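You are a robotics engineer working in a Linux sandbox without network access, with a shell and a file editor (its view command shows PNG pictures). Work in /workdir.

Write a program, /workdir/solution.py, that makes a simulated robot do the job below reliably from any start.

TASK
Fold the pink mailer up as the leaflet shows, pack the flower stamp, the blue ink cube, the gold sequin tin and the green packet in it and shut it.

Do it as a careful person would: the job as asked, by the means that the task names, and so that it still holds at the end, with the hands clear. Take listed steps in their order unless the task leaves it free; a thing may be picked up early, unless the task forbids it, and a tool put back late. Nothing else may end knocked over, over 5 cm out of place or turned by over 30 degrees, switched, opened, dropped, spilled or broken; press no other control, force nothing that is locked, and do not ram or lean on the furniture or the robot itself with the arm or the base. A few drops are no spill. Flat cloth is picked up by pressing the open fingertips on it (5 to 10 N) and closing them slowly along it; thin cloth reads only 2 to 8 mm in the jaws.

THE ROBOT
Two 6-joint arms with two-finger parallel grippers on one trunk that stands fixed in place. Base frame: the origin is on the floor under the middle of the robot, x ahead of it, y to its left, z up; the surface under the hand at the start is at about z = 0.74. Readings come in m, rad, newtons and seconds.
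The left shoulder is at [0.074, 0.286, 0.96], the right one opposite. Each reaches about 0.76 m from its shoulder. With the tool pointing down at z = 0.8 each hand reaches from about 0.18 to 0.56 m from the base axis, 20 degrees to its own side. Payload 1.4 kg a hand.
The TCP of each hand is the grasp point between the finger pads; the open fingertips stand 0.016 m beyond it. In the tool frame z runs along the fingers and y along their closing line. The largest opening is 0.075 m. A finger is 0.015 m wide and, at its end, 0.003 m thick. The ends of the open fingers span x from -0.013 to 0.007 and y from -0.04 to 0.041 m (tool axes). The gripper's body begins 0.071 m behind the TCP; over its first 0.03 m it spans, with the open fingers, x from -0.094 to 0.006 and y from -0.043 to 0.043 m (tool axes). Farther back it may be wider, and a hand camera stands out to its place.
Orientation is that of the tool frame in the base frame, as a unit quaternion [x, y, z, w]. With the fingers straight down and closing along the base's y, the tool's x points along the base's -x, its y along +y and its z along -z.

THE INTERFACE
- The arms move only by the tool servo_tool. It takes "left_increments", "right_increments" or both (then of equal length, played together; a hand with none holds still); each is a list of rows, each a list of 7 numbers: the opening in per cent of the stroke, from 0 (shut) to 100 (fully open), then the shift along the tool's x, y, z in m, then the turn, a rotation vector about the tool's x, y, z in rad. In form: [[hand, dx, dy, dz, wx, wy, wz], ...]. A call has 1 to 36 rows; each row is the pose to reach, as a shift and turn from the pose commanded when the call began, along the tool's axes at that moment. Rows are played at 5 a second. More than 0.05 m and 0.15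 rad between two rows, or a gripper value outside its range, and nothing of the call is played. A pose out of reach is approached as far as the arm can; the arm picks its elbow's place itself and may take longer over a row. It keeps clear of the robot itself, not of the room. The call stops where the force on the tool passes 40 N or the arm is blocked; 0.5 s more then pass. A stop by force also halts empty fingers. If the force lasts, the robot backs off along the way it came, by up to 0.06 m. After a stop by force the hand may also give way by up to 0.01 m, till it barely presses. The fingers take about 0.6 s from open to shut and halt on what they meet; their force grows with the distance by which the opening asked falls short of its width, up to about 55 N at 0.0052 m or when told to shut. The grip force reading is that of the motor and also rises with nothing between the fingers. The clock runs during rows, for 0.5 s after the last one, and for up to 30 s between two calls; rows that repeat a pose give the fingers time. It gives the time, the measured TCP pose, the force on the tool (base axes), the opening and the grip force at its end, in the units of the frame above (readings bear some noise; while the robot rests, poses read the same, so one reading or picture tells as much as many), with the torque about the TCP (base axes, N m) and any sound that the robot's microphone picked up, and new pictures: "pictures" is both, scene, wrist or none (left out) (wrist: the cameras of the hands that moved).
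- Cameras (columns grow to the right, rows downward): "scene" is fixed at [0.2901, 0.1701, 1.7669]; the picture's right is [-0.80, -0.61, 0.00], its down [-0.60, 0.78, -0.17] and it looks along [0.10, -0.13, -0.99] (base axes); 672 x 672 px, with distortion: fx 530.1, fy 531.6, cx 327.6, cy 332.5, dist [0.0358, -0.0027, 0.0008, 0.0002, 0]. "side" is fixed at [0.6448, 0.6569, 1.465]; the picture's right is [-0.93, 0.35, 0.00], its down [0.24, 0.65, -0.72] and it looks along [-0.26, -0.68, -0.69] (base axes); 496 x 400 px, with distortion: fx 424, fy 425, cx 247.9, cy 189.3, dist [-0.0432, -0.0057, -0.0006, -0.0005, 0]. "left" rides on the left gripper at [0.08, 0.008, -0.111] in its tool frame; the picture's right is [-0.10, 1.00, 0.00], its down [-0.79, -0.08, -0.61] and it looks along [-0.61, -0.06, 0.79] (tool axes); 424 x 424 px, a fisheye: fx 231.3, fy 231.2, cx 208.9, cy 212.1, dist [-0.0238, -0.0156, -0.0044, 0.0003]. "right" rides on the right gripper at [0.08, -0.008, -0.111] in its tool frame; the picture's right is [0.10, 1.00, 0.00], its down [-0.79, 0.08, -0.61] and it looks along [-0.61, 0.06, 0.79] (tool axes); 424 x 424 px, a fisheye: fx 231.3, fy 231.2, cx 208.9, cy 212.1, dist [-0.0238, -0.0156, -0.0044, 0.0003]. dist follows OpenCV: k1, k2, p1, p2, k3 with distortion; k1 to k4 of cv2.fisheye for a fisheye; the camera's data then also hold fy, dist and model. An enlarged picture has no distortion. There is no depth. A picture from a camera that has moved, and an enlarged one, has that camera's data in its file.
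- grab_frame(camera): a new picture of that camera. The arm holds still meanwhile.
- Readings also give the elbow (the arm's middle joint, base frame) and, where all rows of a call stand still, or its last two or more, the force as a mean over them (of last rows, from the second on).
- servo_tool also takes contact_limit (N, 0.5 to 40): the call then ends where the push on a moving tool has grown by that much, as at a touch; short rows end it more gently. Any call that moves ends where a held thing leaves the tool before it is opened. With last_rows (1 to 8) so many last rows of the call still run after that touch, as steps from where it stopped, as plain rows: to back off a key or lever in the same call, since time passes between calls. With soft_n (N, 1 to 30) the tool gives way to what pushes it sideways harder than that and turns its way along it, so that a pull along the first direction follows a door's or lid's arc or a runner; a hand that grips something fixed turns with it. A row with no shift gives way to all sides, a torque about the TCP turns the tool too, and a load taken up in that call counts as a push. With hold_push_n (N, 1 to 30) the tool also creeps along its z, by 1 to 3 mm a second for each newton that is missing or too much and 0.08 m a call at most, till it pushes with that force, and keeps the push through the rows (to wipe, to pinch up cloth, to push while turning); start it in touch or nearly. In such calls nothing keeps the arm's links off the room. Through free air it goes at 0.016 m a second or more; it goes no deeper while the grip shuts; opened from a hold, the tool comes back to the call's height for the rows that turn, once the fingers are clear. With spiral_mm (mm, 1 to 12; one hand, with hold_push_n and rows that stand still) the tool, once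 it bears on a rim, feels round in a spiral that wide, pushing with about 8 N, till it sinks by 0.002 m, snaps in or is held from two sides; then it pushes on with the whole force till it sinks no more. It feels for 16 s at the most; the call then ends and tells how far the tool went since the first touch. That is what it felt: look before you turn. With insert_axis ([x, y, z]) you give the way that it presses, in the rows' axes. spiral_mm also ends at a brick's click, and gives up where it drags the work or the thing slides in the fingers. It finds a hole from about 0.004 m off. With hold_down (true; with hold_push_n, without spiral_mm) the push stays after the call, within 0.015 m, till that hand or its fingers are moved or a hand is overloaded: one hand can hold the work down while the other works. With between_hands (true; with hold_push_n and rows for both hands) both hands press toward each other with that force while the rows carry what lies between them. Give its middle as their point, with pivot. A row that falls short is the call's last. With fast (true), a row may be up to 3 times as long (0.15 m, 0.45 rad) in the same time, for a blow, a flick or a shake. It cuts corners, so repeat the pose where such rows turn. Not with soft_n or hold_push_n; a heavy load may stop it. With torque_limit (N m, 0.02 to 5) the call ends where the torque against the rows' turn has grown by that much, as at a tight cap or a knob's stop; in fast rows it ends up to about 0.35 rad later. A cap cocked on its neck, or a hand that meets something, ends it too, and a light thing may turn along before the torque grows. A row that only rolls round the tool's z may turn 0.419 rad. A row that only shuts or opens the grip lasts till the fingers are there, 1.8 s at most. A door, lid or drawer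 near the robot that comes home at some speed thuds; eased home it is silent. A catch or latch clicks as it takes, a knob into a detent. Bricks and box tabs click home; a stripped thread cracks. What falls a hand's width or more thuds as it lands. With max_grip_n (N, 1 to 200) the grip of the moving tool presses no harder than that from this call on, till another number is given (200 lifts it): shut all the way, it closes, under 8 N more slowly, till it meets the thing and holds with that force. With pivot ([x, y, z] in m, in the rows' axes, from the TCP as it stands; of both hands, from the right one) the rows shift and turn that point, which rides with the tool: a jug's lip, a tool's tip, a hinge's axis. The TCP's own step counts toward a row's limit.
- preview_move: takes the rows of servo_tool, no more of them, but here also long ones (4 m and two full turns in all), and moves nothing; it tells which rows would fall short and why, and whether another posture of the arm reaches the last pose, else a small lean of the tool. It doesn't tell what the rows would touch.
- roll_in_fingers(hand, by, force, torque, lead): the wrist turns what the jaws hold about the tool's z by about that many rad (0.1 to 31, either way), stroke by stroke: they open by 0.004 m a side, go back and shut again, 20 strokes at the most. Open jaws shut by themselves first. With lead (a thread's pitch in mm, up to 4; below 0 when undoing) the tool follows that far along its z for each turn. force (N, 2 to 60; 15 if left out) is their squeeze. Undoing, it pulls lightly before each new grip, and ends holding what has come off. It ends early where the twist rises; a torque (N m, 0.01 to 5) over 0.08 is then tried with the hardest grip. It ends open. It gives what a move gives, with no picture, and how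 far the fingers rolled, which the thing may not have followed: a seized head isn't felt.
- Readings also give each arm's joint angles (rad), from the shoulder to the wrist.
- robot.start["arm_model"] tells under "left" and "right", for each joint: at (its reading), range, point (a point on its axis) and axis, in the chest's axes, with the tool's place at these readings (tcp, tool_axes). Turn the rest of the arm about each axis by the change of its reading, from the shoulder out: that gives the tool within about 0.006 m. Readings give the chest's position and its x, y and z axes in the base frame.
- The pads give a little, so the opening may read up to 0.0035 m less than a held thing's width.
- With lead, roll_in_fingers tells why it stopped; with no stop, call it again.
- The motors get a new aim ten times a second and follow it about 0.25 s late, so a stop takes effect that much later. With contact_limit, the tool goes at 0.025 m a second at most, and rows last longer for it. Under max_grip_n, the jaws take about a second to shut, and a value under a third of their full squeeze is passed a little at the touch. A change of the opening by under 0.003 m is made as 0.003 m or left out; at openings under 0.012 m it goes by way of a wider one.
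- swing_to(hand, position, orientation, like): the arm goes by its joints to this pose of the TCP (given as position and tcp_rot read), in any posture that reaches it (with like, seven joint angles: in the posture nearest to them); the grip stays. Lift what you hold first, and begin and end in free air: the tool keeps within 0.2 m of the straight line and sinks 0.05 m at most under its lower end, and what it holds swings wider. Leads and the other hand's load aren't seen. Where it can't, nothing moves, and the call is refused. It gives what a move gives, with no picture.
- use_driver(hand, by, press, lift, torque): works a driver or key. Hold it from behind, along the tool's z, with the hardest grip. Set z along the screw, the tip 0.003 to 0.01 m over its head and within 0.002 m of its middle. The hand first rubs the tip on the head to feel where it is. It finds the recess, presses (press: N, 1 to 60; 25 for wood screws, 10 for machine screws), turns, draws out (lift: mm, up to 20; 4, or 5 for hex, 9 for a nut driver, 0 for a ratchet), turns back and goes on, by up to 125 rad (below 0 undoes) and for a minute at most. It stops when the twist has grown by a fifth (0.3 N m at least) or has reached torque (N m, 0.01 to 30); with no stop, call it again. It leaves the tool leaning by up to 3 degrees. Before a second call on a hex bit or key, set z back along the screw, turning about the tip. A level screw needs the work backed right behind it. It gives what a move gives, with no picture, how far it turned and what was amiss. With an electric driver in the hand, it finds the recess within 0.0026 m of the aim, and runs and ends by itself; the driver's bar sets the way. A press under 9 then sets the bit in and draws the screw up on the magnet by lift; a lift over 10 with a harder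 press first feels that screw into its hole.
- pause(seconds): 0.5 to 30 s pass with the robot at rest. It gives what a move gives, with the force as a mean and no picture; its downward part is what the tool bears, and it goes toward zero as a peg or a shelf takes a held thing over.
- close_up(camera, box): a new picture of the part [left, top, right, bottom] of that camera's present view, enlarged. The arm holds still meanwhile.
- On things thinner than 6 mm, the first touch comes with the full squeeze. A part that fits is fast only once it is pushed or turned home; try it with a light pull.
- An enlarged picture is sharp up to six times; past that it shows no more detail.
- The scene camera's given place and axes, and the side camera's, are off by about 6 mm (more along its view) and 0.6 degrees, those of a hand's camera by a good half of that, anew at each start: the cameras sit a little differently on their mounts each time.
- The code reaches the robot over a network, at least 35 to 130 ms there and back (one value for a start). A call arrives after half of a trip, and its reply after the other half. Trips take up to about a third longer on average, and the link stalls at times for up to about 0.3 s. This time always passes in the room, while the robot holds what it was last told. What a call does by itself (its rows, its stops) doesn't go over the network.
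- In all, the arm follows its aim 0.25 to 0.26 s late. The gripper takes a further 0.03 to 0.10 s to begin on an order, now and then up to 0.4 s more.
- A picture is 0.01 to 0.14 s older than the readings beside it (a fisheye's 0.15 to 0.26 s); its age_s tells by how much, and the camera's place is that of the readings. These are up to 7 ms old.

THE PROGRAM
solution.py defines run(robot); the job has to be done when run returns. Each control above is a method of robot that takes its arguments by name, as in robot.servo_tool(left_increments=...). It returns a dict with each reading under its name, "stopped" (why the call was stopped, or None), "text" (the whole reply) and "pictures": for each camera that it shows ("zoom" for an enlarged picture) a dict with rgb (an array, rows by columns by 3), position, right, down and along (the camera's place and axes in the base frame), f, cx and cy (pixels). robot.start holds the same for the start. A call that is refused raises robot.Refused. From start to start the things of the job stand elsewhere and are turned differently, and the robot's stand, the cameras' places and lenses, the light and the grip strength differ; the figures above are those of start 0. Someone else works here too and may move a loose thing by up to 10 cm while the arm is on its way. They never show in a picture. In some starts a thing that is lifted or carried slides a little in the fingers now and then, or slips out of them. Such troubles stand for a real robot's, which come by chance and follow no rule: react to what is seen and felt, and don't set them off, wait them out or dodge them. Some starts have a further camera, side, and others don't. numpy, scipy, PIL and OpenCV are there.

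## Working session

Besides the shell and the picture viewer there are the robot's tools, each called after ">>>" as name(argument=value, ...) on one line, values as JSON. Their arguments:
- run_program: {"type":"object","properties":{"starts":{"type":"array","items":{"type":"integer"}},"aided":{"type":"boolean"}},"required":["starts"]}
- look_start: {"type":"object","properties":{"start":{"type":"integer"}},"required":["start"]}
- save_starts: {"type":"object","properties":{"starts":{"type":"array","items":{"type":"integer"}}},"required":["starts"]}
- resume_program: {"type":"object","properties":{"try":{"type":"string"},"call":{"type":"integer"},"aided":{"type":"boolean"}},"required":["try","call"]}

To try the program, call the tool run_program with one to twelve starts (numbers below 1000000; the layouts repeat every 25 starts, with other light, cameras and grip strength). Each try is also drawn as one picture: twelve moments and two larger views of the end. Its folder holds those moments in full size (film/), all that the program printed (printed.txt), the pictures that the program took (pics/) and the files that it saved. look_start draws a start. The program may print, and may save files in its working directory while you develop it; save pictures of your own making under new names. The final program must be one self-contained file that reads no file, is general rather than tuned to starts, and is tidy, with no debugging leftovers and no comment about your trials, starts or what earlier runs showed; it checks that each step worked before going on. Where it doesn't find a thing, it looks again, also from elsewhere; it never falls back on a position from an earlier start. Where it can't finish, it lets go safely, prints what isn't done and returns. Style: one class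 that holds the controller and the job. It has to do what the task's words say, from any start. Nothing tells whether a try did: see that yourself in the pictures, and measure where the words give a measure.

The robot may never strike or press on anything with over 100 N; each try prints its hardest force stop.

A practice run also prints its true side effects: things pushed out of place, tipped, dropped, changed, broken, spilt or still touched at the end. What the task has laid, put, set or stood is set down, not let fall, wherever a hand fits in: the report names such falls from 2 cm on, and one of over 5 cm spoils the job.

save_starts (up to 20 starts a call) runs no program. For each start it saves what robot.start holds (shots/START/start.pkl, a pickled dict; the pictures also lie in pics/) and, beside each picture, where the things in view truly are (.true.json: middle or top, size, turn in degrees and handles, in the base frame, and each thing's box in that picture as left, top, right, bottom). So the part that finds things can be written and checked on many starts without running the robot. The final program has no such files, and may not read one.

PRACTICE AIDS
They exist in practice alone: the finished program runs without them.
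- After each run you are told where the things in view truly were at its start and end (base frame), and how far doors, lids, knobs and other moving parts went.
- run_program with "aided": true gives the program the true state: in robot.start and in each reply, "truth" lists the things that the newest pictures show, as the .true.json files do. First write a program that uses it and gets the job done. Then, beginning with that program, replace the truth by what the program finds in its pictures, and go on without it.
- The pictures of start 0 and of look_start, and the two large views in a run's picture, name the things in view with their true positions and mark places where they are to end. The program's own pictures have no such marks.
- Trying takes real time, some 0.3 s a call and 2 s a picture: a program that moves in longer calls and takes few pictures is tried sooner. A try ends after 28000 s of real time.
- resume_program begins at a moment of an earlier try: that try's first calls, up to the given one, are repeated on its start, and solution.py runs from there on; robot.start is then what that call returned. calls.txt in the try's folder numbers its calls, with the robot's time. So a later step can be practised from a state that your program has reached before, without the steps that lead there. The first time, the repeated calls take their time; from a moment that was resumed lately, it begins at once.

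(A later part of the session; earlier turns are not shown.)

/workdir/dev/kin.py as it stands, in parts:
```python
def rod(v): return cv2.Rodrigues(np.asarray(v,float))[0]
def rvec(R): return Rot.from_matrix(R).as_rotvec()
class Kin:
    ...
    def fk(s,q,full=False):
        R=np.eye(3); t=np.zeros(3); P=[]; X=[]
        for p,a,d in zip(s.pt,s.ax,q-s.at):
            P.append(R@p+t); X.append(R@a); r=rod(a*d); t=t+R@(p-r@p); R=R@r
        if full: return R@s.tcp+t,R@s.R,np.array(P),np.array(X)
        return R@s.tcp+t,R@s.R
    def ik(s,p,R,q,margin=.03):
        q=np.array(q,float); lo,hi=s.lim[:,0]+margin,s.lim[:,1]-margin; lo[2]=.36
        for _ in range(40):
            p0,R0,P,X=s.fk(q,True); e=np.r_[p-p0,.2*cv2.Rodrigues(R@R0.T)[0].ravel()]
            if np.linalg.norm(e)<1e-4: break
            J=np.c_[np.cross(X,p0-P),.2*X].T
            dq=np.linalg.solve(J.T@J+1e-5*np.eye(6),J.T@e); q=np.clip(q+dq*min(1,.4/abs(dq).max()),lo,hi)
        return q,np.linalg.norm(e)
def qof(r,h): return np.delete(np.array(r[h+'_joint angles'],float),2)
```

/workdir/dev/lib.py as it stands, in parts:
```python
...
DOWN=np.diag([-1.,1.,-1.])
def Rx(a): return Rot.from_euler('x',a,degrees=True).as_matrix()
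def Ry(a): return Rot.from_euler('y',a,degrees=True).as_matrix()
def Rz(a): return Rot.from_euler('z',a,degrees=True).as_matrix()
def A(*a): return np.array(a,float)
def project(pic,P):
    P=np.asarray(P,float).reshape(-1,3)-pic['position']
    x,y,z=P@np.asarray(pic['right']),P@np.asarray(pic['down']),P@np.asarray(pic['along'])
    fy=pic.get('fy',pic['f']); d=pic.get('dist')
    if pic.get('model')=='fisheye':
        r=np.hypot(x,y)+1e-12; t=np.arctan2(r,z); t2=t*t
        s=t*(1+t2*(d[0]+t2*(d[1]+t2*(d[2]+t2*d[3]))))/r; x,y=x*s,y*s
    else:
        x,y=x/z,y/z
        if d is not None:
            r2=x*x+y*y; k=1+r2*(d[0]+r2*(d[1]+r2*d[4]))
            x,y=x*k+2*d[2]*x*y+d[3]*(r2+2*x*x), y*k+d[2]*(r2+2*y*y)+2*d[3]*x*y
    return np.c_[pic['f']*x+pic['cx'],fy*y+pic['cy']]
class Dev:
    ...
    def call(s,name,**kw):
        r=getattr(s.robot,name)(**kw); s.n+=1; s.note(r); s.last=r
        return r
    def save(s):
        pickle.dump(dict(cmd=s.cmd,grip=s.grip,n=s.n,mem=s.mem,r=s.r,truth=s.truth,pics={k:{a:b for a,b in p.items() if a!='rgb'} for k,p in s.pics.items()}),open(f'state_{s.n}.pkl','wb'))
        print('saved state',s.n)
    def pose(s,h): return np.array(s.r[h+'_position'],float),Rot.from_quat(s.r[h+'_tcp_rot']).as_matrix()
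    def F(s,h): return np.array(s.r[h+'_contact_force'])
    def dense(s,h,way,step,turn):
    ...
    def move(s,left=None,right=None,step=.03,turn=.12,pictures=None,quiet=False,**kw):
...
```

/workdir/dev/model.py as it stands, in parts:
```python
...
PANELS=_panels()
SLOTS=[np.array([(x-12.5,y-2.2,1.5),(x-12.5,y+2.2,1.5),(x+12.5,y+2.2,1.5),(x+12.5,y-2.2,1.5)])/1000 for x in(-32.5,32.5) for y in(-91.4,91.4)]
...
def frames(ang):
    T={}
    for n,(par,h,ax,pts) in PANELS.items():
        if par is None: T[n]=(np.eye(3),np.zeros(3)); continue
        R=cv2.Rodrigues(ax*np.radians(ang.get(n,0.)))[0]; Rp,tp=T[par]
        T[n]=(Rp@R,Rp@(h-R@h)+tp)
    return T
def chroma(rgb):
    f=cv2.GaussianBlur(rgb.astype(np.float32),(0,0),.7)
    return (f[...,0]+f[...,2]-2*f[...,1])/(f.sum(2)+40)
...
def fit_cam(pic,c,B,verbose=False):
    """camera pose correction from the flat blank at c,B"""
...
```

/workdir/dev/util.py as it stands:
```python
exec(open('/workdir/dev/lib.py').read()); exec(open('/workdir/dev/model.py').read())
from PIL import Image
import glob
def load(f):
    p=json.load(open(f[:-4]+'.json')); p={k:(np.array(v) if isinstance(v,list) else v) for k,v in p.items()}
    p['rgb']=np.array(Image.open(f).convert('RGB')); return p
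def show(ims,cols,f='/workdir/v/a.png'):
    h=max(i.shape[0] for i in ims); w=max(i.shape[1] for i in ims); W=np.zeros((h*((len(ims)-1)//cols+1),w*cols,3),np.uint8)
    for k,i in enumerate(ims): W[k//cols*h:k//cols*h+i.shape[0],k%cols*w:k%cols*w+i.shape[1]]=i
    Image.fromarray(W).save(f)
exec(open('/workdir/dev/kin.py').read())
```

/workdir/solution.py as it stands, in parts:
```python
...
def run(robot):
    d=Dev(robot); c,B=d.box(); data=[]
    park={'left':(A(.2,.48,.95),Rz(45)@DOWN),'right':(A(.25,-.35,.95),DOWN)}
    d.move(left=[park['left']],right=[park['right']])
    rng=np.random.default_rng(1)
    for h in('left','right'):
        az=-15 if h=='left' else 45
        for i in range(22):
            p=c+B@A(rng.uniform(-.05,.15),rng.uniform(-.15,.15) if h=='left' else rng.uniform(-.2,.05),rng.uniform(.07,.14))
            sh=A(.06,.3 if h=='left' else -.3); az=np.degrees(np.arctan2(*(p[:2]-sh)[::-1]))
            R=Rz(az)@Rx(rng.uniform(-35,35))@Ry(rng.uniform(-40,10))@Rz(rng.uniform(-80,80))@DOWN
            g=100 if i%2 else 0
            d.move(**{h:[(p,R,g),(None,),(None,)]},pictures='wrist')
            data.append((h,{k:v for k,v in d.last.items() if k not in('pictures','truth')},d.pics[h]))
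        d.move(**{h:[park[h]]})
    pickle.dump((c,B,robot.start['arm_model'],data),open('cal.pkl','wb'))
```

```bash
cd /workdir; cat > /tmp/r.py <<'E'
exec(open('/workdir/dev/util.py').read())
from scipy.optimize import least_squares
def grav(K,q):
    p,R,P,X=K.fk(q,True)
    ms=[(1,1.5,(P[1]+P[2])/2),(2,1.0,(P[2]+P[3])/2),(3,.45,(P[3]+P[4])/2),(4,.4,P[4]),(5,.7,p+R@A(-.044,0,-.09))]
    return np.array([sum(m*np.cross(c-P[j],A(0,0,-9.81))@X[j] for k,m,c in ms if k>=j) for j in range(6)])
for run,h,idx,free in [('006_start9','left',range(22),0),('006_start9','right',range(22,33),0),('006_start12','left',range(11,22),1),('006_start12','right',range(22,40),1),('006_start12','left',range(0,9),0)]:
    c,B,am,data=pickle.load(open(f'runs/{run}/cal.pkl','rb'))
    K=Kin(am[h],A(0,0,.96)); obs=[]; qp=K.at
    for i in idx:
        hh,r,pic=data[i]; q=qof(r,h); qp=qof(data[i-1][1],h) if i else K.at
        x,n,res=fit_cam(pic,c,B)
        obs.append((q,pic,x,grav(K,q),np.sign(q-qp)))
    def res(v,mode):
        out=[]
        for q,pic,x,g,sg in obs:
            p0,R0=K.fk(q); dq=v[:6].copy()
            if 'g' in mode: dq+=v[15:21]*g
            if 'b' in mode: dq+=v[21:27]*sg
            if 's' in mode: dq+=v[30:36]*(q-A(.4,.6,1.5,.7,1.57,0))
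            p1,R1=K.fk(q+dq)
            cam=R0.T@(pic['position']-p0)+v[6:9]; dR=R1@rod(v[9:12])@R0.T; pc=p1+R1@cam
            Z=rod(A(v[28],v[29],v[14])); pc=Z@(pc-K.pt[0])+K.pt[0]+A(v[12],v[13],v[27]); dR=Z@dR
            out.append(np.r_[(pc-pic['position']-x[:3])*1000,np.degrees(rvec(dR@rod(x[3:]).T))*4])
        return np.array(out)
    pri=np.r_[.0001,[.03]*5,[.004]*3,[.007]*3,[.05]*2,.1,[.02]*6,[.01]*6,.005,.01,.01,[.02]*6]
    for mode in('','g','b','s','gbs'):
        o=least_squares(lambda v:np.r_[res(v,mode).ravel(),v/pri*.5],np.zeros(36)); v=o.x; e=res(v,mode)
        print(run,h,mode,'rms',np.round(e.std(0),2),'dq',np.round(np.degrees(v[1:6]),2),'cam',np.round(v[6:9]*1000,1),np.round(np.degrees(v[9:12]),2),'\n    base',np.round(v[[12,13,27]]*1000,1),np.round(np.degrees(v[[28,29,14]]),2),'k',np.round(v[15:21]*1000,1),np.round(np.degrees(v[21:27]),2),np.round(v[30:]*100,1))
E
python3 /tmp/r.py
```

```text
006_start9 left  rms [0.97 1.12 0.74 0.57 0.69 0.46] dq [ 0.54  0.49  2.9  -0.63  1.54] cam [ 4.6 -0.7 -2.9] [-0.02 -0.04 -0.05] 
    base [15.2  4.8 -2.4] [ 0.05 -0.45 -0.1 ] k [ 0.  0. -0.  0. -0.  0.] [-0.  0. -0. -0. -0. -0.] [0. 0. 0. 0. 0. 0.]
006_start9 left g rms [0.78 1.01 0.49 0.34 0.43 0.43] dq [-0.29 -0.24  3.18 -0.71  1.44] cam [ 4.7 -0.6 -2.3] [-0.05 -0.02 -0.04] 
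    base [15.8  4.1 -5.7] [-0.07 -0.8  -0.01] k [ 0.   1.2  1.8 13.6 14.2 -0. ] [ 0.  0. -0. -0. -0. -0.] [0. 0. 0. 0. 0. 0.]
006_start9 left b rms [0.91 0.87 0.7  0.49 0.62 0.47] dq [ 0.65  0.25  3.11 -0.65  1.53] cam [ 4.8 -0.7 -3. ] [-0.02 -0.05 -0.05] 
    base [14.8  4.9 -3.2] [ 0.03 -0.52 -0.07] k [0. 0. 0. 0. 0. 0.] [-0.11  0.01 -0.04 -0.08 -0.1  -0.04] [0. 0. 0. 0. 0. 0.]
006_start9 left s rms [0.65 0.72 0.36 0.31 0.47 0.49] dq [ 0.14  0.6   3.6  -0.65  1.48] cam [ 4.5 -0.6 -3.6] [ 0.01 -0.05 -0.04] 
    base [16.3  4.  -7.4] [-0.05 -0.75 -0.03] k [ 0.  0. -0. -0.  0.  0.] [-0. -0. -0. -0. -0. -0.] [-0.6  0.  -1.1 -1.8 -0.6 -0. ]
006_start9 left gbs rms [0.65 0.67 0.35 0.34 0.4  0.46] dq [ 0.9   0.23  3.2  -0.66  1.48] cam [ 4.5 -0.6 -3.4] [-0.01 -0.05 -0.05] 
    base [16.3  4.  -6. ] [-0.04 -0.71 -0.04] k [ 0.  -1.3  1.7  5.3  0.6  0.1] [-0.03  0.02  0.04  0.04 -0.04 -0.05] [-0.4  0.7 -1.1 -1.3 -0.4  0.1]
006_start9 right  rms [0.91 0.44 1.67 1.16 1.73 0.77] dq [-0.18  0.89 -1.04 -1.4   0.74] cam [-1.6  6.2  0.2] [ 0.1  -0.19 -0.09] 
    base [-3.4  1.1 -1.1] [-0.43 -0.66 -0.71] k [-0. -0.  0.  0. -0.  0.] [-0.  0. -0.  0.  0. -0.] [0. 0. 0. 0. 0. 0.]
006_start9 right g rms [0.87 0.58 1.6  1.07 1.43 0.82] dq [ 2.99 -0.61 -1.94 -1.47  0.55] cam [-1.5  6.5  1.1] [ 0.07 -0.16 -0.1 ] 
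    base [-6.   0.6  7.7] [-0.1  -1.04 -0.92] k [-0.  -2.4  5.  -8.8 15.1 -0.1] [-0. -0.  0. -0. -0. -0.] [0. 0. 0. 0. 0. 0.]
006_start9 right b rms [0.65 0.56 1.49 1.09 1.44 0.75] dq [ 0.23  0.68 -1.15 -1.21  0.69] cam [-2.   6.1  0.6] [ 0.05 -0.22 -0.09] 
    base [-4.4  0.7  0.7] [-0.24 -0.6  -0.7 ] k [ 0. -0.  0. -0. -0.  0.] [-0.09 -0.14  0.03 -0.06 -0.15 -0.03] [0. 0. 0. 0. 0. 0.]
006_start9 right s rms [0.9  0.56 1.57 1.12 1.49 0.8 ] dq [ 0.78  0.78 -1.47 -1.46  0.6 ] cam [-1.8  6.3  0.5] [ 0.04 -0.16 -0.1 ] 
    base [-5.3  1.   2.2] [-0.24 -0.94 -0.82] k [-0.  0.  0.  0. -0. -0.] [ 0.  0.  0.  0. -0. -0.] [-0.2 -1.2 -0.4 -0.5 -0.6  0.3]
006_start9 right gbs rms [0.61 0.47 1.38 0.75 1.08 0.72] dq [ 1.32 -4.28 -0.31 -1.37  0.63] cam [-2.2  6.1 -0.3] [-0.01 -0.18 -0.09] 
    base [-6.1 -0.5  5. ] [-0.39 -0.74 -0.66] k [ -0.   -0.3  15.9 -41.5  13.    0.1] [-0.1  -0.13  0.1  -0.06 -0.13 -0.12] [-0.5 -1.  -0.4 -1.8  0.6  0.4]
006_start12 left  rms [0.54 1.01 0.48 0.51 0.46 0.43] dq [ 0.76  0.92  0.61 -3.36 -1.76] cam [ 1.7 -5.  -6.5] [ 0.3  -0.2   0.21] 
    base [ 2.6 19.8 -3.3] [ 0.14 -1.35  1.3 ] k [-0.  0. -0. -0.  0. -0.] [ 0. -0. -0. -0. -0.  0.] [0. 0. 0. 0. 0. 0.]
006_start12 left g rms [0.46 0.94 0.42 0.34 0.31 0.42] dq [ 0.65  0.72  0.28 -3.32 -1.82] cam [ 1.8 -5.2 -7. ] [ 0.32 -0.16  0.22] 
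    base [ 3.4 19.3 -3.5] [ 0.06 -1.51  1.32] k [0.  0.2 1.7 3.  8.6 0.1] [-0. -0.  0. -0. -0. -0.] [0. 0. 0. 0. 0. 0.]
006_start12 left b rms [0.51 0.96 0.43 0.37 0.47 0.45] dq [ 0.86  0.98  0.56 -3.29 -1.77] cam [ 1.6 -5.2 -6.6] [ 0.3  -0.21  0.22] 
    base [ 2.9 19.9 -3.3] [ 0.01 -1.41  1.29] k [-0.  0.  0.  0.  0.  0.] [-0.05  0.01 -0.04 -0.02 -0.06 -0.06] [0. 0. 0. 0. 0. 0.]
006_start12 left s rms [0.47 0.95 0.35 0.4  0.34 0.39] dq [ 0.64  1.43  0.29 -3.25 -1.81] cam [ 1.8 -5.3 -7.4] [ 0.35 -0.19  0.22] 
    base [ 4.1 19.3 -3.9] [ 0.04 -1.44  1.28] k [ 0.  0. -0.  0.  0.  0.] [ 0. -0. -0. -0. -0. -0.] [-0.3 -0.2 -0.7 -0.3 -0.2 -0.1]
006_start12 left gbs rms [0.55 0.81 0.24 0.28 0.37 0.42] dq [ 0.76  0.64  0.34 -3.25 -1.74] cam [ 1.7 -5.2 -7.3] [ 0.31 -0.2   0.22] 
    base [ 3.8 20.1 -3.6] [ 0.06 -1.39  1.22] k [ 0.  -0.1  2.   1.3 16.4  0.1] [-0.04 -0.    0.07  0.04 -0.03 -0.06] [-0.3  0.2 -0.3 -0.4  0.5  0. ]
006_start12 right  rms [0.81 0.96 0.62 0.69 0.57 0.85] dq [ 0.39  0.09 -0.14  1.38  2.16] cam [-1.4  0.3  0.5] [ 0.08 -0.11  0.13] 
    base [ 1.2 21.7 -1.8] [ 0.07 -0.3   0.76] k [-0. -0.  0.  0.  0.  0.] [ 0. -0.  0.  0. -0.  0.] [0. 0. 0. 0. 0. 0.]
006_start12 right g rms [0.76 0.77 0.54 0.4  0.5  0.84] dq [-0.33 -0.08 -0.2   1.35  2.15] cam [-1.6  0.3  1.1] [ 0.03 -0.11  0.12] 
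    base [ 1.8 22.2 -3.5] [ 0.18 -0.41  0.77] k [-0.   0.7  0.9  8.3 19.1  0. ] [ 0. -0.  0. -0.  0. -0.] [0. 0. 0. 0. 0. 0.]
006_start12 right b rms [0.77 0.73 0.55 0.63 0.52 0.7 ] dq [ 0.31  0.05 -0.06  1.38  2.15] cam [-1.5  0.3  0.5] [ 0.05 -0.09  0.12] 
    base [ 1.2 21.7 -2.1] [ 0.02 -0.28  0.76] k [-0. -0. -0. -0. -0. -0.] [-0.08  0.04  0.   -0.11 -0.06 -0.09] [0. 0. 0. 0. 0. 0.]
006_start12 right s rms [0.82 0.76 0.55 0.39 0.52 0.86] dq [ 0.15  0.34 -0.06  1.33  2.18] cam [-1.5  0.4  0.9] [ 0.05 -0.11  0.12] 
    base [ 2.  21.9 -2.9] [ 0.16 -0.4   0.82] k [ 0. -0. -0. -0. -0. -0.] [ 0.  0. -0. -0.  0. -0.] [-0.1 -0.1 -0.5 -0.5 -0.9 -0.1]
006_start12 right gbs rms [0.73 0.55 0.48 0.37 0.46 0.72] dq [-0.15 -0.39 -0.14  1.33  2.17] cam [-1.8  0.3  0.8] [ 0.03 -0.1   0.12] 
    base [ 1.6 21.6 -3.2] [ 0.07 -0.31  0.83] k [-0.   0.4  1.8  5.2 -5.5 -0. ] [-0.08  0.01 -0.03 -0.04 -0.02 -0.12] [-0.1  0.1  0.  -0.1 -1.1  0.1]
006_start12 left  rms [1.02 0.55 1.25 0.89 1.15 0.37] dq [ 1.17 -0.06  0.76 -3.08 -1.81] cam [ 0.8 -6.1 -5.5] [ 0.47 -0.21  0.22] 
    base [2.8 6.9 0.1] [ 0.08 -0.73  0.35] k [ 0.  0. -0.  0.  0.  0.] [-0. -0. -0. -0. -0. -0.] [0. 0. 0. 0. 0. 0.]
006_start12 left g rms [0.78 0.62 0.62 0.79 0.7  0.46] dq [-2.57  1.29  1.5  -2.84 -1.79] cam [ 0.7 -5.7 -4.9] [ 0.47 -0.24  0.22] 
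    base [ 4.3  6.2 -7.7] [-0.03 -0.59  0.26] k [-0.   4.  -5.  17.2  5.7  0. ] [-0. -0.  0. -0.  0.  0.] [0. 0. 0. 0. 0. 0.]
006_start12 left b rms [0.89 0.54 1.17 0.81 1.1  0.52] dq [ 1.14 -0.14  0.91 -2.9  -1.85] cam [ 1. -6. -6.] [ 0.46 -0.21  0.22] 
    base [ 3.   6.9 -1. ] [-0.12 -0.69  0.34] k [-0.  0. -0. -0. -0. -0.] [-0.1   0.07 -0.04 -0.05 -0.06  0.04] [0. 0. 0. 0. 0. 0.]
006_start12 left s rms [0.79 0.52 0.55 0.77 0.75 0.46] dq [ 0.13 -0.24  1.78 -2.6  -1.84] cam [ 0.5 -6.  -6.1] [ 0.53 -0.28  0.23] 
    base [ 3.9  7.2 -5.8] [-0.12 -0.47  0.14] k [ 0. -0. -0. -0. -0.  0.] [ 0.  0. -0.  0. -0.  0.] [-1.1  2.2  0.3 -0.2 -0.5  0.3]
006_start12 left gbs rms [0.57 0.49 0.67 0.62 0.43 0.43] dq [ 0.07  1.25  0.6  -2.94 -1.93] cam [ 0.6 -5.7 -5.6] [ 0.36 -0.32  0.23] 
    base [ 3.6  6.2 -4.3] [-0.04 -0.54  0.32] k [ 0.   0.3 -4.5 26.5 -5.7  0.1] [-0.04 -0.07 -0.06 -0.15 -0.04 -0.01] [-0.4  1.9 -0.   1.4 -0.5  0.1]
```

```bash
cd /workdir; cat > /tmp/r.py <<'E'
exec(open('/workdir/dev/util.py').read())
ims=[]
for run,i,m in [('006_start9',2,A(4.6,-.6,-2.8)),('006_start9',3,A(4.6,-.6,-2.8)),('006_start12',23,A(-1.5,.3,.8)),('006_start12',24,A(-1.5,.3,.8))]:
    c,B,am,data=pickle.load(open(f'runs/{run}/cal.pkl','rb'))
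    h,r,pic=data[i]; p=np.array(r[h+'_position']); R=Rot.from_quat(r[h+'_tcp_rot']).as_matrix(); g=r[h+'_finger_gap']/2
    print(h,(pic['position']-p)@R,pic['right']@R,pic['down']@R,pic['along']@R,g)
    cam=dict(pic,position=pic['position']+R@m/1000); k=4
    im=cv2.resize((255*(pic['rgb']/255.)**.6).astype(np.uint8),None,fx=k,fy=k,interpolation=cv2.INTER_CUBIC)
    for s in(1,-1):
        for q in [[(.006,s*g,-.045),(.006,s*g,.016),(.006,s*(g+.003),.016),(.006,s*(g+.007),-.005),(.006,s*(g+.024),-.045)],[(.006,s*g,.016),(-.006,s*g,.016),(-.016,s*g,.006),(-.036,s*g,-.013),(-.056,s*g,-.028),(-.092,s*g,-.038)]]:
            q=np.array(q); uv=(project(cam,q@R.T+p)+.5)*k-.5
            cv2.polylines(im,[np.round(uv*16).astype(np.int32)],False,(0,0,255),1,cv2.LINE_AA,4)
    ims.append(im[170*k:340*k,100*k:320*k] )
show(ims,2)
E
python3 /tmp/r.py
```

```text
left [ 0.0803  0.0077 -0.1122] [-0.0974  0.9952  0.0009] [-0.7871 -0.0767 -0.612 ] [-0.6091 -0.0602  0.7909] 0.0
left [ 0.0813  0.0075 -0.1117] [-0.0968  0.9953 -0.    ] [-0.7876 -0.0767 -0.6113] [-0.6084 -0.0591  0.7913] 0.03745
right [ 0.08   -0.0076 -0.1111] [ 0.0965  0.9954 -0.0003] [-0.7869  0.0761 -0.6124] [-0.6095  0.0593  0.7905] 0.0375
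right [ 0.0805 -0.0075 -0.1112] [0.0968 0.9953 0.0003] [-0.7873  0.0769 -0.6118] [-0.609   0.059   0.7911] 0.0
```

View /workdir/v/a.png

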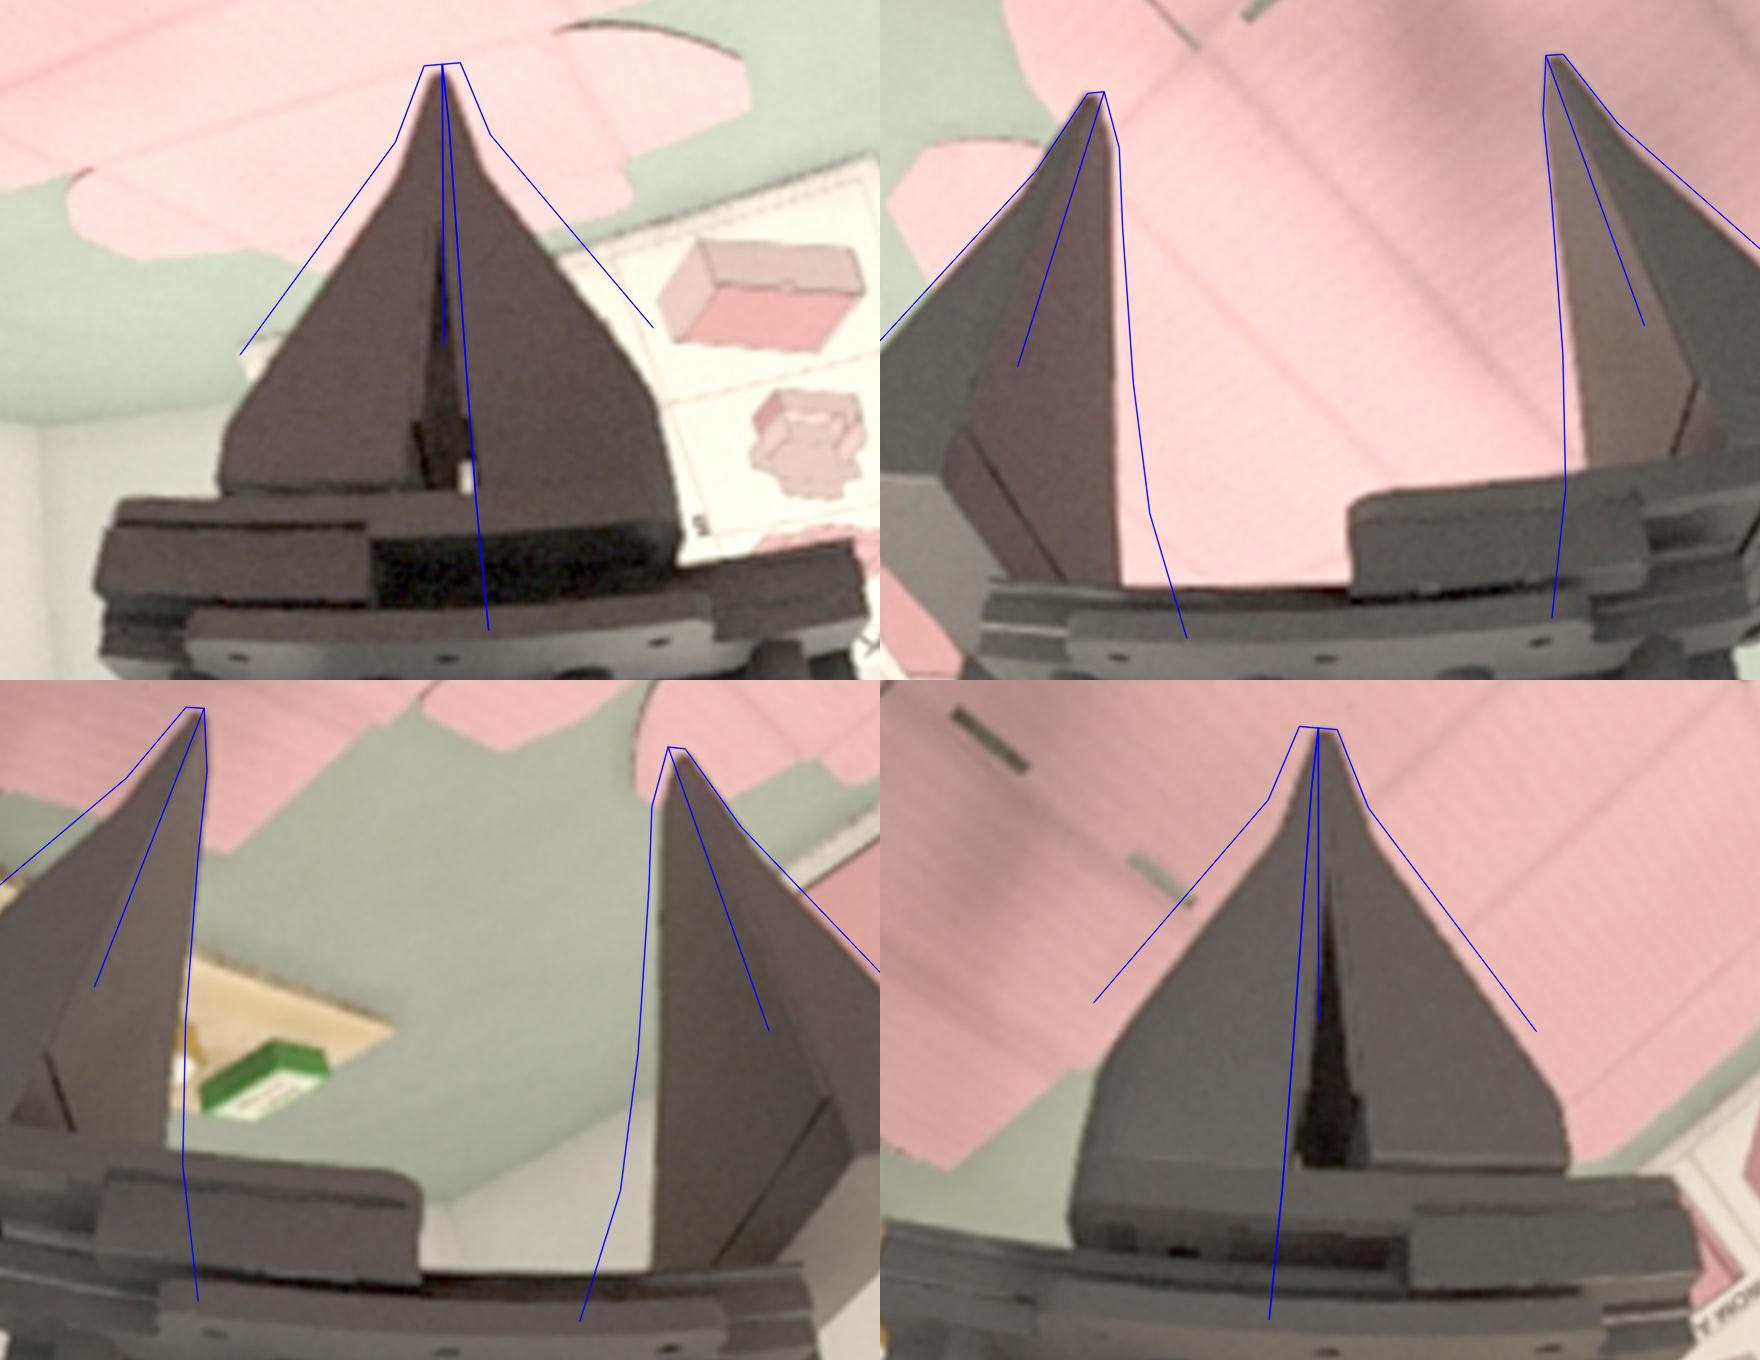

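```bash
cd /workdir; cat > dev/est.py <<'E'
TABLE=.74
NAMES=[n for n in PANELS if n!='base']
ARM={'left':0,'right':21}; SCENE=42; BOX=48; ANG={n:54+i for i,n in enumerate(NAMES)}; NX=54+len(NAMES)
CHAIN={}
for _n,_p in PANELS.items(): CHAIN[_n]=[] if _p[0] is None else CHAIN[_p[0]]+[_n]
def _outline(poly,step=.004):
    P,N=[],[]
    for a,b in zip(poly,np.roll(poly,-1,0)):
        L=np.linalg.norm(b-a); k=max(1,int(round(L/step)))
        for t in (np.arange(k)+.5)/k: P.append(a+(b-a)*t); N.append(np.cross((b-a)/L,A(0,0,1)))
    return np.array(P),np.array(N)
RIM=[(n,*_outline(p[3])) for n,p in PANELS.items()]+[('base',*_outline(s)) for s in SLOTS]
def sample(img,g): return cv2.remap(img,g[...,0].astype(np.float32),g[...,1].astype(np.float32),cv2.INTER_LINEAR,borderValue=np.nan)
class Est:
    def __init__(s,start):
        s.kin={h:Kin(start['arm_model'][h],np.array(start['chest position'])) for h in ARM}
        d=np.radians(1); sd=np.r_[A(8,8,4)/1000,A(.3,.6,1)*d,A(1,1,2.5,2.5,2.5)*d,A(1,1.5,5,8)/1000,[.004]*3,[.3*d]*3]
        s.x=np.zeros(NX)
        for o in ARM.values(): s.x[o+11:o+15]=A(.5,1.8,8,12)/1000
        s.P=np.diag(np.r_[sd,sd,A(6,6,9)/1000,[.6*d]*3,.1,.1,1e-4,1e-4,1e-4,.3,[1e-3]*len(NAMES)]**2); s.x[BOX+2]=TABLE
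    def load(s,h,q):
        p,R,P,X=s.kin[h].fk(q,True)
        ms=np.array([(P[1]+P[2])/2,(P[2]+P[3])/2,(P[3]+P[4])/2,P[4],p+R@A(-.044,0,-.09)]); m=A(1.5,1,.45,.4,.7)
        out=[]
        for j in range(1,5):
            v=m[j-1:]@(ms[j-1:]-P[j]); out.append(-9.81*(v[1]*X[j][0]-v[0]*X[j][1]))
        return np.array(out)
    def dq(s,h,q,x=None,g=None):
        a=(s.x if x is None else x)[ARM[h]:]; d=np.r_[0,a[6:11]]; d[1:5]+=a[11:15]*(s.load(h,q) if g is None else g); return d
    def hand(s,h,q,x=None,g=None):
        a=(s.x if x is None else x)[ARM[h]:]; K=s.kin[h]; p,R=K.fk(q+s.dq(h,q,x,g)); Z=rod(a[3:6])
        return Z@(p-K.pt[0])+K.pt[0]+a[:3],Z@R
    def command(s,h,p,R,q):
        a=s.x[ARM[h]:]; K=s.kin[h]; Z=rod(a[3:6]); d=s.dq(h,q)
        qt,e=K.ik(Z.T@(p-K.pt[0]-a[:3])+K.pt[0],Z.T@R,q+d,shift=d)
        return qt-s.dq(h,qt-d),e
    def camera(s,pic,x=None):
        x=s.x if x is None else x; C=np.c_[pic['right'],pic['down'],pic['along']]
        if pic['cam'] not in ARM:
            return pic['position']+x[SCENE:SCENE+3],rod(x[SCENE+3:SCENE+6])@C
        h=pic['cam']; p0,R0=pic['read']; p,R=s.hand(h,pic['q'],x,pic['g']); a=x[ARM[h]:]
        return p+R@(R0.T@(pic['position']-p0)+a[15:18]),R@rod(a[18:21])@R0.T@C
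    def placed(s,pic,x=None,extra=np.zeros(6)):
        p,C=s.camera(pic,x); C=rod(extra[3:])@C
        return dict(pic,position=p+extra[:3],right=C[:,0],down=C[:,1],along=C[:,2])
    def tag(s,pic,cam,r):
        pic=dict(pic,cam=cam)
        if cam in ARM: q=qof(r,cam); pic.update(q=q,read=s.kin[cam].fk(q),g=s.load(cam,q))
        return pic
    def box(s,x=None):
        b=(s.x if x is None else x)[BOX:]; return b[:3].copy(),rod(A(b[3],b[4],0))@rod(A(0,0,b[5]))
    def angles(s,x=None): return {n:np.degrees((s.x if x is None else x)[i]) for n,i in ANG.items()}
    def world(s,x=None):
        c,B=s.box(x); return {n:(B@R,B@t+c) for n,(R,t) in frames(s.angles(x)).items()}
    def reset(s,i,mean,sd):
        s.P[i,:]=0; s.P[:,i]=0; s.P[i,i]=sd**2
        if mean is not None: s.x[i]=mean
    def bent(s,sd=5,**ang):
        for n,a in ang.items(): s.reset(ANG[n],None if a is None else np.radians(a),np.radians(sd))
    def shifted(s,m=.01,deg=4):
        for i,v in((0,m),(1,m),(5,np.radians(deg))): s.P[BOX+i,BOX+i]+=v*v
    def edges(s,cam,T):
        H,W=cam['rgb'].shape[:2]; mask=np.zeros((H,W),np.uint8); parts=[]
        order=[0]+list(range(len(PANELS),len(RIM)))+list(range(1,len(PANELS)))
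        for k in order:
            n,P,N=RIM[k]; R,t=T[n]; P=P@R.T+t; N=N@R.T; z=R[:,2]*.0015
            a,b=project(cam,P+z),project(cam,P-z); px=lambda u:np.round(np.clip(u,-3e3,3e3)*8).astype(np.int32)
            if k<len(PANELS):
                for u in(a,b): cv2.fillPoly(mask,[px(u)],255,cv2.LINE_8,3)
                cv2.fillPoly(mask,[px((a+b)/2)],255,cv2.LINE_8,3)
            else: cv2.fillPoly(mask,[px((a+b)/2)],0,cv2.LINE_8,3)
            m=(a+b)/2; t=project(cam,P+np.cross(R[:,2],N)*.001)-m; nn=np.c_[t[:,1],-t[:,0]]; nn/=np.linalg.norm(nn,axis=1)[:,None]+1e-9
            nn*=np.where(((project(cam,P+N*.001)-m)*nn).sum(1)<0,-1,1)[:,None]
            up=((a-b)*nn).sum(1)>0
            parts.append((np.where(up[:,None],P+z,P-z),np.where(up[:,None],a,b),nn,np.full(len(P),list(PANELS).index(n))))
        Q,uv,nn,who=map(np.concatenate,zip(*parts))
        v=Q-cam['position']; front=v@cam['along']>.45*np.linalg.norm(v,axis=1)
        m=sample(mask.astype(np.float32),uv[:,None]+A(1.8,2.8)[None,:,None]*nn[:,None])
        ok=front&(m.max(1)<128)
        return Q[ok],uv[ok],nn[ok],who[ok]
    def observe(s,pics,radii=(20,14,10,6,4,3,3)):
        n=NX+6*len(pics); x0=np.r_[s.x,np.zeros(n-NX)]; x=x0.copy(); Lam=np.zeros((n,n)); Lam[:NX,:NX]=np.linalg.inv(s.P)
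        maps=[]
        for k,pic in enumerate(pics):
            sd=np.repeat(A(.0006,.002) if pic['cam'] in ARM else A(.0002,.0003),3); i=np.arange(6)+NX+6*k; Lam[i,i]=1/sd**2
            maps.append((chroma(pic['rgb']),cv2.GaussianBlur(pic['rgb'].astype(np.float32).sum(2),(0,0),.7)))
        for rad in radii:
            T=s.world(x); c,B=s.box(x); Js,offs,info=[],[],[]
            for k,pic in enumerate(pics):
                e=NX+6*k; cam=s.placed(pic,x,x[e:e+6]); Q,uv,nn,who=s.edges(cam,T)
                if len(Q)<3: info.append((0,0)); continue
                u=np.arange(-rad-2,rad+2.01,.5); g=uv[:,None]+u[None,:,None]*nn[:,None]; v,l=sample(maps[k][0],g),sample(maps[k][1],g)
                d=np.nan_to_num(v[:,:-4]-v[:,4:]); u=u[2:-2]; d[l[:,4:]<.4*l[:,:-4]]=0
                j=np.clip((d*np.exp(-.5*(u/rad/1.5)**2)).argmax(1),1,len(u)-2); i=np.arange(len(j)); a,b,f=d[i,j-1],d[i,j],d[i,j+1]
                off=u[j]+.5*np.clip(.5*(a-f)/np.minimum(a-2*b+f,-1e-9),-1,1); ok=b>.05; info.append((len(Q),int((ok&(abs(off)<1.2)).sum())))
                Q,uv,nn,who,off=Q[ok],uv[ok],nn[ok],who[ok],off[ok]
                G=np.stack([((project(cam,Q+dx)-uv)*nn).sum(1)/1e-4 for dx in np.eye(3)*1e-4],1)
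                J=np.zeros((len(Q),n)); Jc=-np.c_[G,np.cross(Q-cam['position'],G)]; J[:,e:e+6]=Jc
                p0,C0=s.camera(pic,x); o=ARM.get(pic['cam'],SCENE)
                for i in range(o,o+(21 if o!=SCENE else 6)):
                    y=x.copy(); y[i]+=1e-5; p1,C1=s.camera(pic,y); D=C1@np.linalg.inv(C0)
                    J[:,i]=Jc@np.r_[p1-p0,D[2,1],D[0,2],D[1,0]]/1e-5
                J[:,BOX:BOX+6]=np.c_[G,np.cross(Q-c,G)]
                for nm,i in ANG.items():
                    m=np.isin(who,[a for a,b in enumerate(PANELS) if nm in CHAIN[b]]); R,t=T[nm]
                    J[m,i]=np.cross(Q[m]-(R@PANELS[nm][1]+t),G[m])@(R@PANELS[nm][2])
                Js.append(J); offs.append(off)
            if not Js: return info
            J,off=np.concatenate(Js),np.concatenate(offs); dx=np.zeros(n); sg=max(.6,rad/4)
            for _ in range(5):
                w=.3/(1+((off-J@dx)/sg)**2)/sg**2; Hs=J.T@(J*w[:,None])+Lam
                dx=np.linalg.solve(Hs,J.T@(w*off)-Lam@(x-x0))
            x+=dx
        s.x=x[:NX]; s.P=np.linalg.inv(Hs)[:NX,:NX]; s.extra=x[NX:]
        return info
class Bot(Dev):
    def __init__(s,robot,state=None):
        Dev.__init__(s,robot,state)
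        if not state:
            s.mem['e']=Est(robot.start); s.mem['q']={h:qof(s.r,h) for h in ARM}; s.mem['goal']={}
            s.mem['box0']=s.box()
        s.e=s.mem['e']; s.q=s.mem['q']; s.goal=s.mem['goal']
    def pic(s,cam): return s.e.tag(s.pics[cam],cam,s.r)
    def tip(s,h):
        p,R=s.e.hand(h,qof(s.r,h)); return p+R@A(0,0,.016),R
    def aim(s,h):
        p,R=s.e.hand(h,s.q[h]); return p+R@A(0,0,.016),R
    def go(s,left=None,right=None,step=.025,turn=.11,pictures=None,hold=0,**kw):
        """waypoints (tip, R, grip) in the true frame"""
        plan={}
        for h,way in(('left',left),('right',right)):
            if not way: continue
            keep=s.cmd[h]; s.cmd[h]=s.aim(h); pts=s.dense(h,way,step,turn); s.cmd[h]=keep; q=s.q[h]; plan[h]=[]
            for p,R,g in pts:
                q,e=s.e.command(h,p-R@A(0,0,.016),R,q)
                if e>.002: raise RuntimeError(f'{h} unreachable {p} {e} {q}')
                plan[h].append((*s.e.kin[h].fk(q),g))
            plan[h]+=[plan[h][-1]]*hold; s.q[h]=q
        r=s.move(**plan,step=.05,turn=.149,pictures=pictures,quiet=True,**kw)
        for h in plan:
            if r['stopped'] or 'out of reach' in r['text']: s.cmd[h]=s.pose(h); s.q[h]=qof(s.r,h); print('RESYNC',[l for l in r['text'].split('\n') if 'reach' in l])
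            s.tell(h)
        for l in r['text'].split('\n'):
            if any(w in l for w in('sound','click','thud','heard')): print('   >>',l)
        return r
    def tell(s,h):
        c,B=s.e.box(); p,R=s.tip(h); a,Ra=s.aim(h)
        print(f'#{s.n} t={s.r["t"]} {h[0]} tip={np.round((p-c)@B*1000,1)} err={np.round((p-a)@B*1000,1)} rot={np.degrees(np.linalg.norm(rvec(R@Ra.T))):.1f} F={np.round(s.F(h)@B,1)} gap={s.r[h+"_finger_gap"]*1000:.1f} q={np.round(qof(s.r,h),2)}')
    def at(s,x,y,z): c,B=s.e.box(); return c+B@A(x,y,z)/1000
    def ori(s,M): return s.e.box()[1]@M@DOWN
    def calib(s):
        c,B=s.box(); s.e.x[BOX:BOX+2]=c[:2]; s.e.x[BOX+5]=np.arctan2(B[1,0],B[0,0]); s.e.reset(BOX,None,.0004); s.e.reset(BOX+1,None,.0004); s.e.reset(BOX+5,None,.005)
        for k,(rx,ry,rz) in enumerate([(0,-10,0),(0,-35,60),(20,-20,-60),(-20,-30,0)]):
            w={}
            for h,sg in(('left',1),('right',-1)):
                p=s.at(30,sg*170,110); sh=s.e.kin[h].pt[0]; az=np.degrees(np.arctan2(*(p-sh)[1::-1]))
                w[h]=[(p,Rz(az)@Rx(-sg*(rx+10))@Ry(ry)@Rz(-sg*rz)@DOWN,100)]
            s.go(**w,pictures='wrist' if k else 'both',hold=1,step=.04,turn=.14)
            print(s.e.observe([s.pic(h) for h in list(ARM)+([] if k else ['scene'])],(30,30,20,14,10,6,4,3,3)),np.round(s.e.extra*1000,1))
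E
python3 - <<'E'
import re
s=open('/workdir/dev/kin.py').read()
s=s.replace("def ik(s,p,R,q,margin=.03):","def ik(s,p,R,q,margin=.03,shift=0):").replace("lo[2]=.36","lo[2]=.36; lo=lo+shift; hi=hi+shift")
open('/workdir/dev/kin.py','w').write(s)
s=open('/workdir/dev/lib.py').read()
s=s.replace("t=np.arctan2(r,z); t2=t*t","t=np.minimum(np.arctan2(r,z),1.35); t2=t*t").replace("        x,y=x/z,y/z\n","        z=np.maximum(z,.005); x,y=x/z,y/z\n")
open('/workdir/dev/lib.py','w').write(s)
E
echo "exec(open('/workdir/dev/est.py').read())" >> dev/util.py
cat > mk.sh <<'E'
#!/bin/bash
cd /workdir; cat dev/lib.py dev/model.py dev/kin.py dev/est.py "$@" > /workdir/solution.py
E
cat > /tmp/r.py <<'E'
exec(open('/workdir/dev/util.py').read())
c,B,am,data=pickle.load(open(f'runs/006_start9/cal.pkl','rb'))
e=Est({'arm_model':am,'chest position':[0,0,.96]}); e.x[BOX:BOX+2]=c[:2]; e.x[BOX+5]=np.radians(-2)
for i in (0,1,5): e.reset(BOX+i,None,.001)
for h,r,pic in data[:32]:
    t=time.time(); p=e.tag(pic,h,r); a=e.hand(h,p['q'])[0]
    info=e.observe([p],(30,30,20,14,10,6,4,3,3)); print(h,info,np.round(e.extra*1000,1),np.round((e.hand(h,p['q'])[0]-a)*1000,1),np.round(e.x[ARM[h]+15:ARM[h]+18]*1000,1),round(time.time()-t,2))
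E
python3 /tmp/r.py
```

```text
left [(289, 206)] [ 0.   0.   0.  -0.   0.1  0.1] [-0.8  3.1 -2.3] [-1.3  0.7 -0. ] 0.1
left [(310, 265)] [-0.1  0.1  0.1  0.2  0.1 -0.3] [-1.5  2.   1.5] [-0.6 -1.4 -1.5] 0.09
left [(333, 279)] [ 0.1 -0.2 -0.3 -1.7  0.1  0.2] [ 1.6 -3.  -2.6] [ 2.3  1.3 -1.6] 0.11
left [(484, 304)] [ 0.3  0.2  0.3  0.7 -0.1  1.4] [1.3 1.8 0.1] [ 2.7 -0.4 -1.6] 0.1
left [(242, 221)] [-0.2 -0.7  0.8 -0.7  0.4 -1.3] [ 1.2 -1.5  1.1] [ 4.2 -0.5 -2.3] 0.1
left [(404, 339)] [ 0.1  0.2  0.   1.   1.  -0. ] [0.  0.8 0.2] [ 4.  -0.7 -1.7] 0.11
left [(491, 349)] [ 0.6 -0.2 -0.2 -0.8  0.2  0.8] [ 0.5  0.  -0.2] [ 4.  -0.8 -2. ] 0.11
left [(330, 254)] [ 0.1  0.2  0.3 -0.3  0.6  0.4] [0.  0.1 0.1] [ 3.9 -0.7 -2. ] 0.1
left [(301, 283)] [ 0.4 -0.7 -0.3 -1.1  0.6 -1.4] [ 0.3 -0.3 -0.5] [ 4.3 -0.7 -2.2] 0.1
left [(409, 339)] [ 0.6  0.2 -0.3 -0.9 -0.5  0.7] [ 0.5 -0.1  0.1] [ 4.4 -0.5 -2.1] 0.1
left [(345, 317)] [ 0.4  0.3 -0.1  0.  -0.1  1.4] [ 0.4 -0.  -0.1] [ 4.7 -0.4 -2.1] 0.11
left [(330, 265)] [-0.1  0.1 -0.2  0.5  0.4 -0.2] [-0.   0.1 -0.2] [ 4.7 -0.4 -2.2] 0.11
left [(414, 341)] [-0.6 -0.2  0.3 -1.1  0.2 -1.6] [-0.2 -0.   0.4] [ 4.7 -0.3 -2. ] 0.12
left [(399, 335)] [-0.5 -1.   0.1 -0.8 -0.1 -0.6] [-0.7 -0.1  0.7] [ 4.2 -0.5 -1.3] 0.11
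left [(213, 209)] [-0.3  0.6  0.5 -0.2 -0.3 -1.7] [-0.1  0.1 -0. ] [ 4.2 -0.6 -1.5] 0.1
left [(220, 202)] [-0.2  0.6  0.3 -0.5 -0.  -0.9] [-0.   0.  -0.2] [ 4.2 -0.7 -1.7] 0.1
left [(476, 366)] [0.3 0.4 0.1 0.2 0.6 2.7] [ 0. -0.  0.] [ 4.2 -0.6 -1.7] 0.12
left [(364, 323)] [-0.1 -0.   0.1 -0.6 -0.6 -0.1] [-0.  0.  0.] [ 4.2 -0.6 -1.7] 0.11
left [(226, 151)] [-0.1  1.2  0.1  1.6  0.1  0.7] [-0.   0.1 -0.2] [ 4.1 -0.6 -1.9] 0.1
left [(276, 248)] [-0.2  0.9 -0.1  0.8  1.6  1.6] [-0.   0.1 -0. ] [ 4.2 -0.6 -1.9] 0.11
left [(359, 306)] [ 0.2  0.2 -0.   0.1  0.1  1.4] [0. 0. 0.] [ 4.2 -0.5 -1.9] 0.11
left [(324, 259)] [ 0.   0.3 -0.1  0.1  0.6 -0.8] [-0.   0.  -0.1] [ 4.2 -0.5 -2. ] 0.1
right [(465, 373)] [-0.  -0.  -0.   0.1 -0.1 -0. ] [-0.   7.1 11.2] [ 0.5  1.4 -0.1] 0.11
right [(309, 285)] [ 0.1  0.  -0.2 -0.4  0.6  0.1] [-0.4 -4.4 -3.7] [-1.7  3.9  4.3] 0.11
right [(467, 365)] [ 0.1  0.3 -1.4 -0.4  2.6 -0.5] [-0.1  0.7 -2.7] [-2.1  3.4  2.6] 0.11
right [(446, 404)] [-0.5  0.4  0.1 -0.4  2.5  4.4] [-1.4 -1.7 -2.6] [-1.3  5.4  0.9] 0.11
right [(367, 315)] [-0.1  0.1  0.6 -1.6  0.2  1.6] [ 0.1  1.3 -0. ] [-1.8  4.9  0.1] 0.11
right [(484, 259)] [-1.1 -0.7 -1.1 -4.4  6.   0.5] [ 0.3 -2.2 -0.1] [-1.6  6.1  2.6] 0.11
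right [(485, 318)] [ 0.5 -0.3 -0.  -2.  -1.9  5.3] [ 0.2 -0.1  0.7] [-1.5  6.2  3.1] 0.11
right [(485, 331)] [-1.4 -0.4 -1.7 -4.3  6.6  0.6] [-0.5 -0.5 -1.8] [-1.5  6.4  2.2] 0.11
right [(484, 335)] [-1.  -0.3 -1.6 -5.3  5.4  0.8] [-0.2 -0.3 -1.1] [-1.6  6.6  1.7] 0.11
right [(484, 326)] [-0.5 -1.  -1.3 -5.9  4.2 -1.9] [-0.1 -0.3 -0.4] [-1.5  6.6  1.7] 0.11
```

```bash
cd /workdir; cat > dev/e4.py <<'E'
def run(robot):
    d=Bot(robot); d.calib()
    RL=d.ori(Rx(-20)); RR=d.ori(Rx(30))
    d.go(left=[(d.at(0,40,60),RL,0)],right=[(d.at(0,-245,50),RR,0)],hold=1)
    d.save()
    d.go(left=[(d.at(0,40,8),)],right=[(d.at(0,-245,5),)],hold=2)
    for z in (0,-3,-6,-9):
        d.go(left=[(d.at(0,40,z+3),)],right=[(d.at(0,-245,max(z,-3)),)],hold=2)
    d.save()
    for y in(-235,-228,-222):
        d.go(right=[(d.at(0,y,-3),)],hold=1,step=.004)
    d.call('grab_frame',camera='right'); d.angles()
    for a in(5,10,20,35,50):
        r=124; d.go(right=[(d.at(0,-98-r*np.cos(np.radians(a)),r*np.sin(np.radians(a))),)],step=.006,pictures='both'); d.angles()
    d.save()
    d.go(right=[(d.at(0,-260,110),)],pictures='both'); d.angles()
    d.call('pause',seconds=10); d.call('grab_frame',camera='scene'); d.angles()
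E
./mk.sh dev/e4.py
```

```text
(no output)
```

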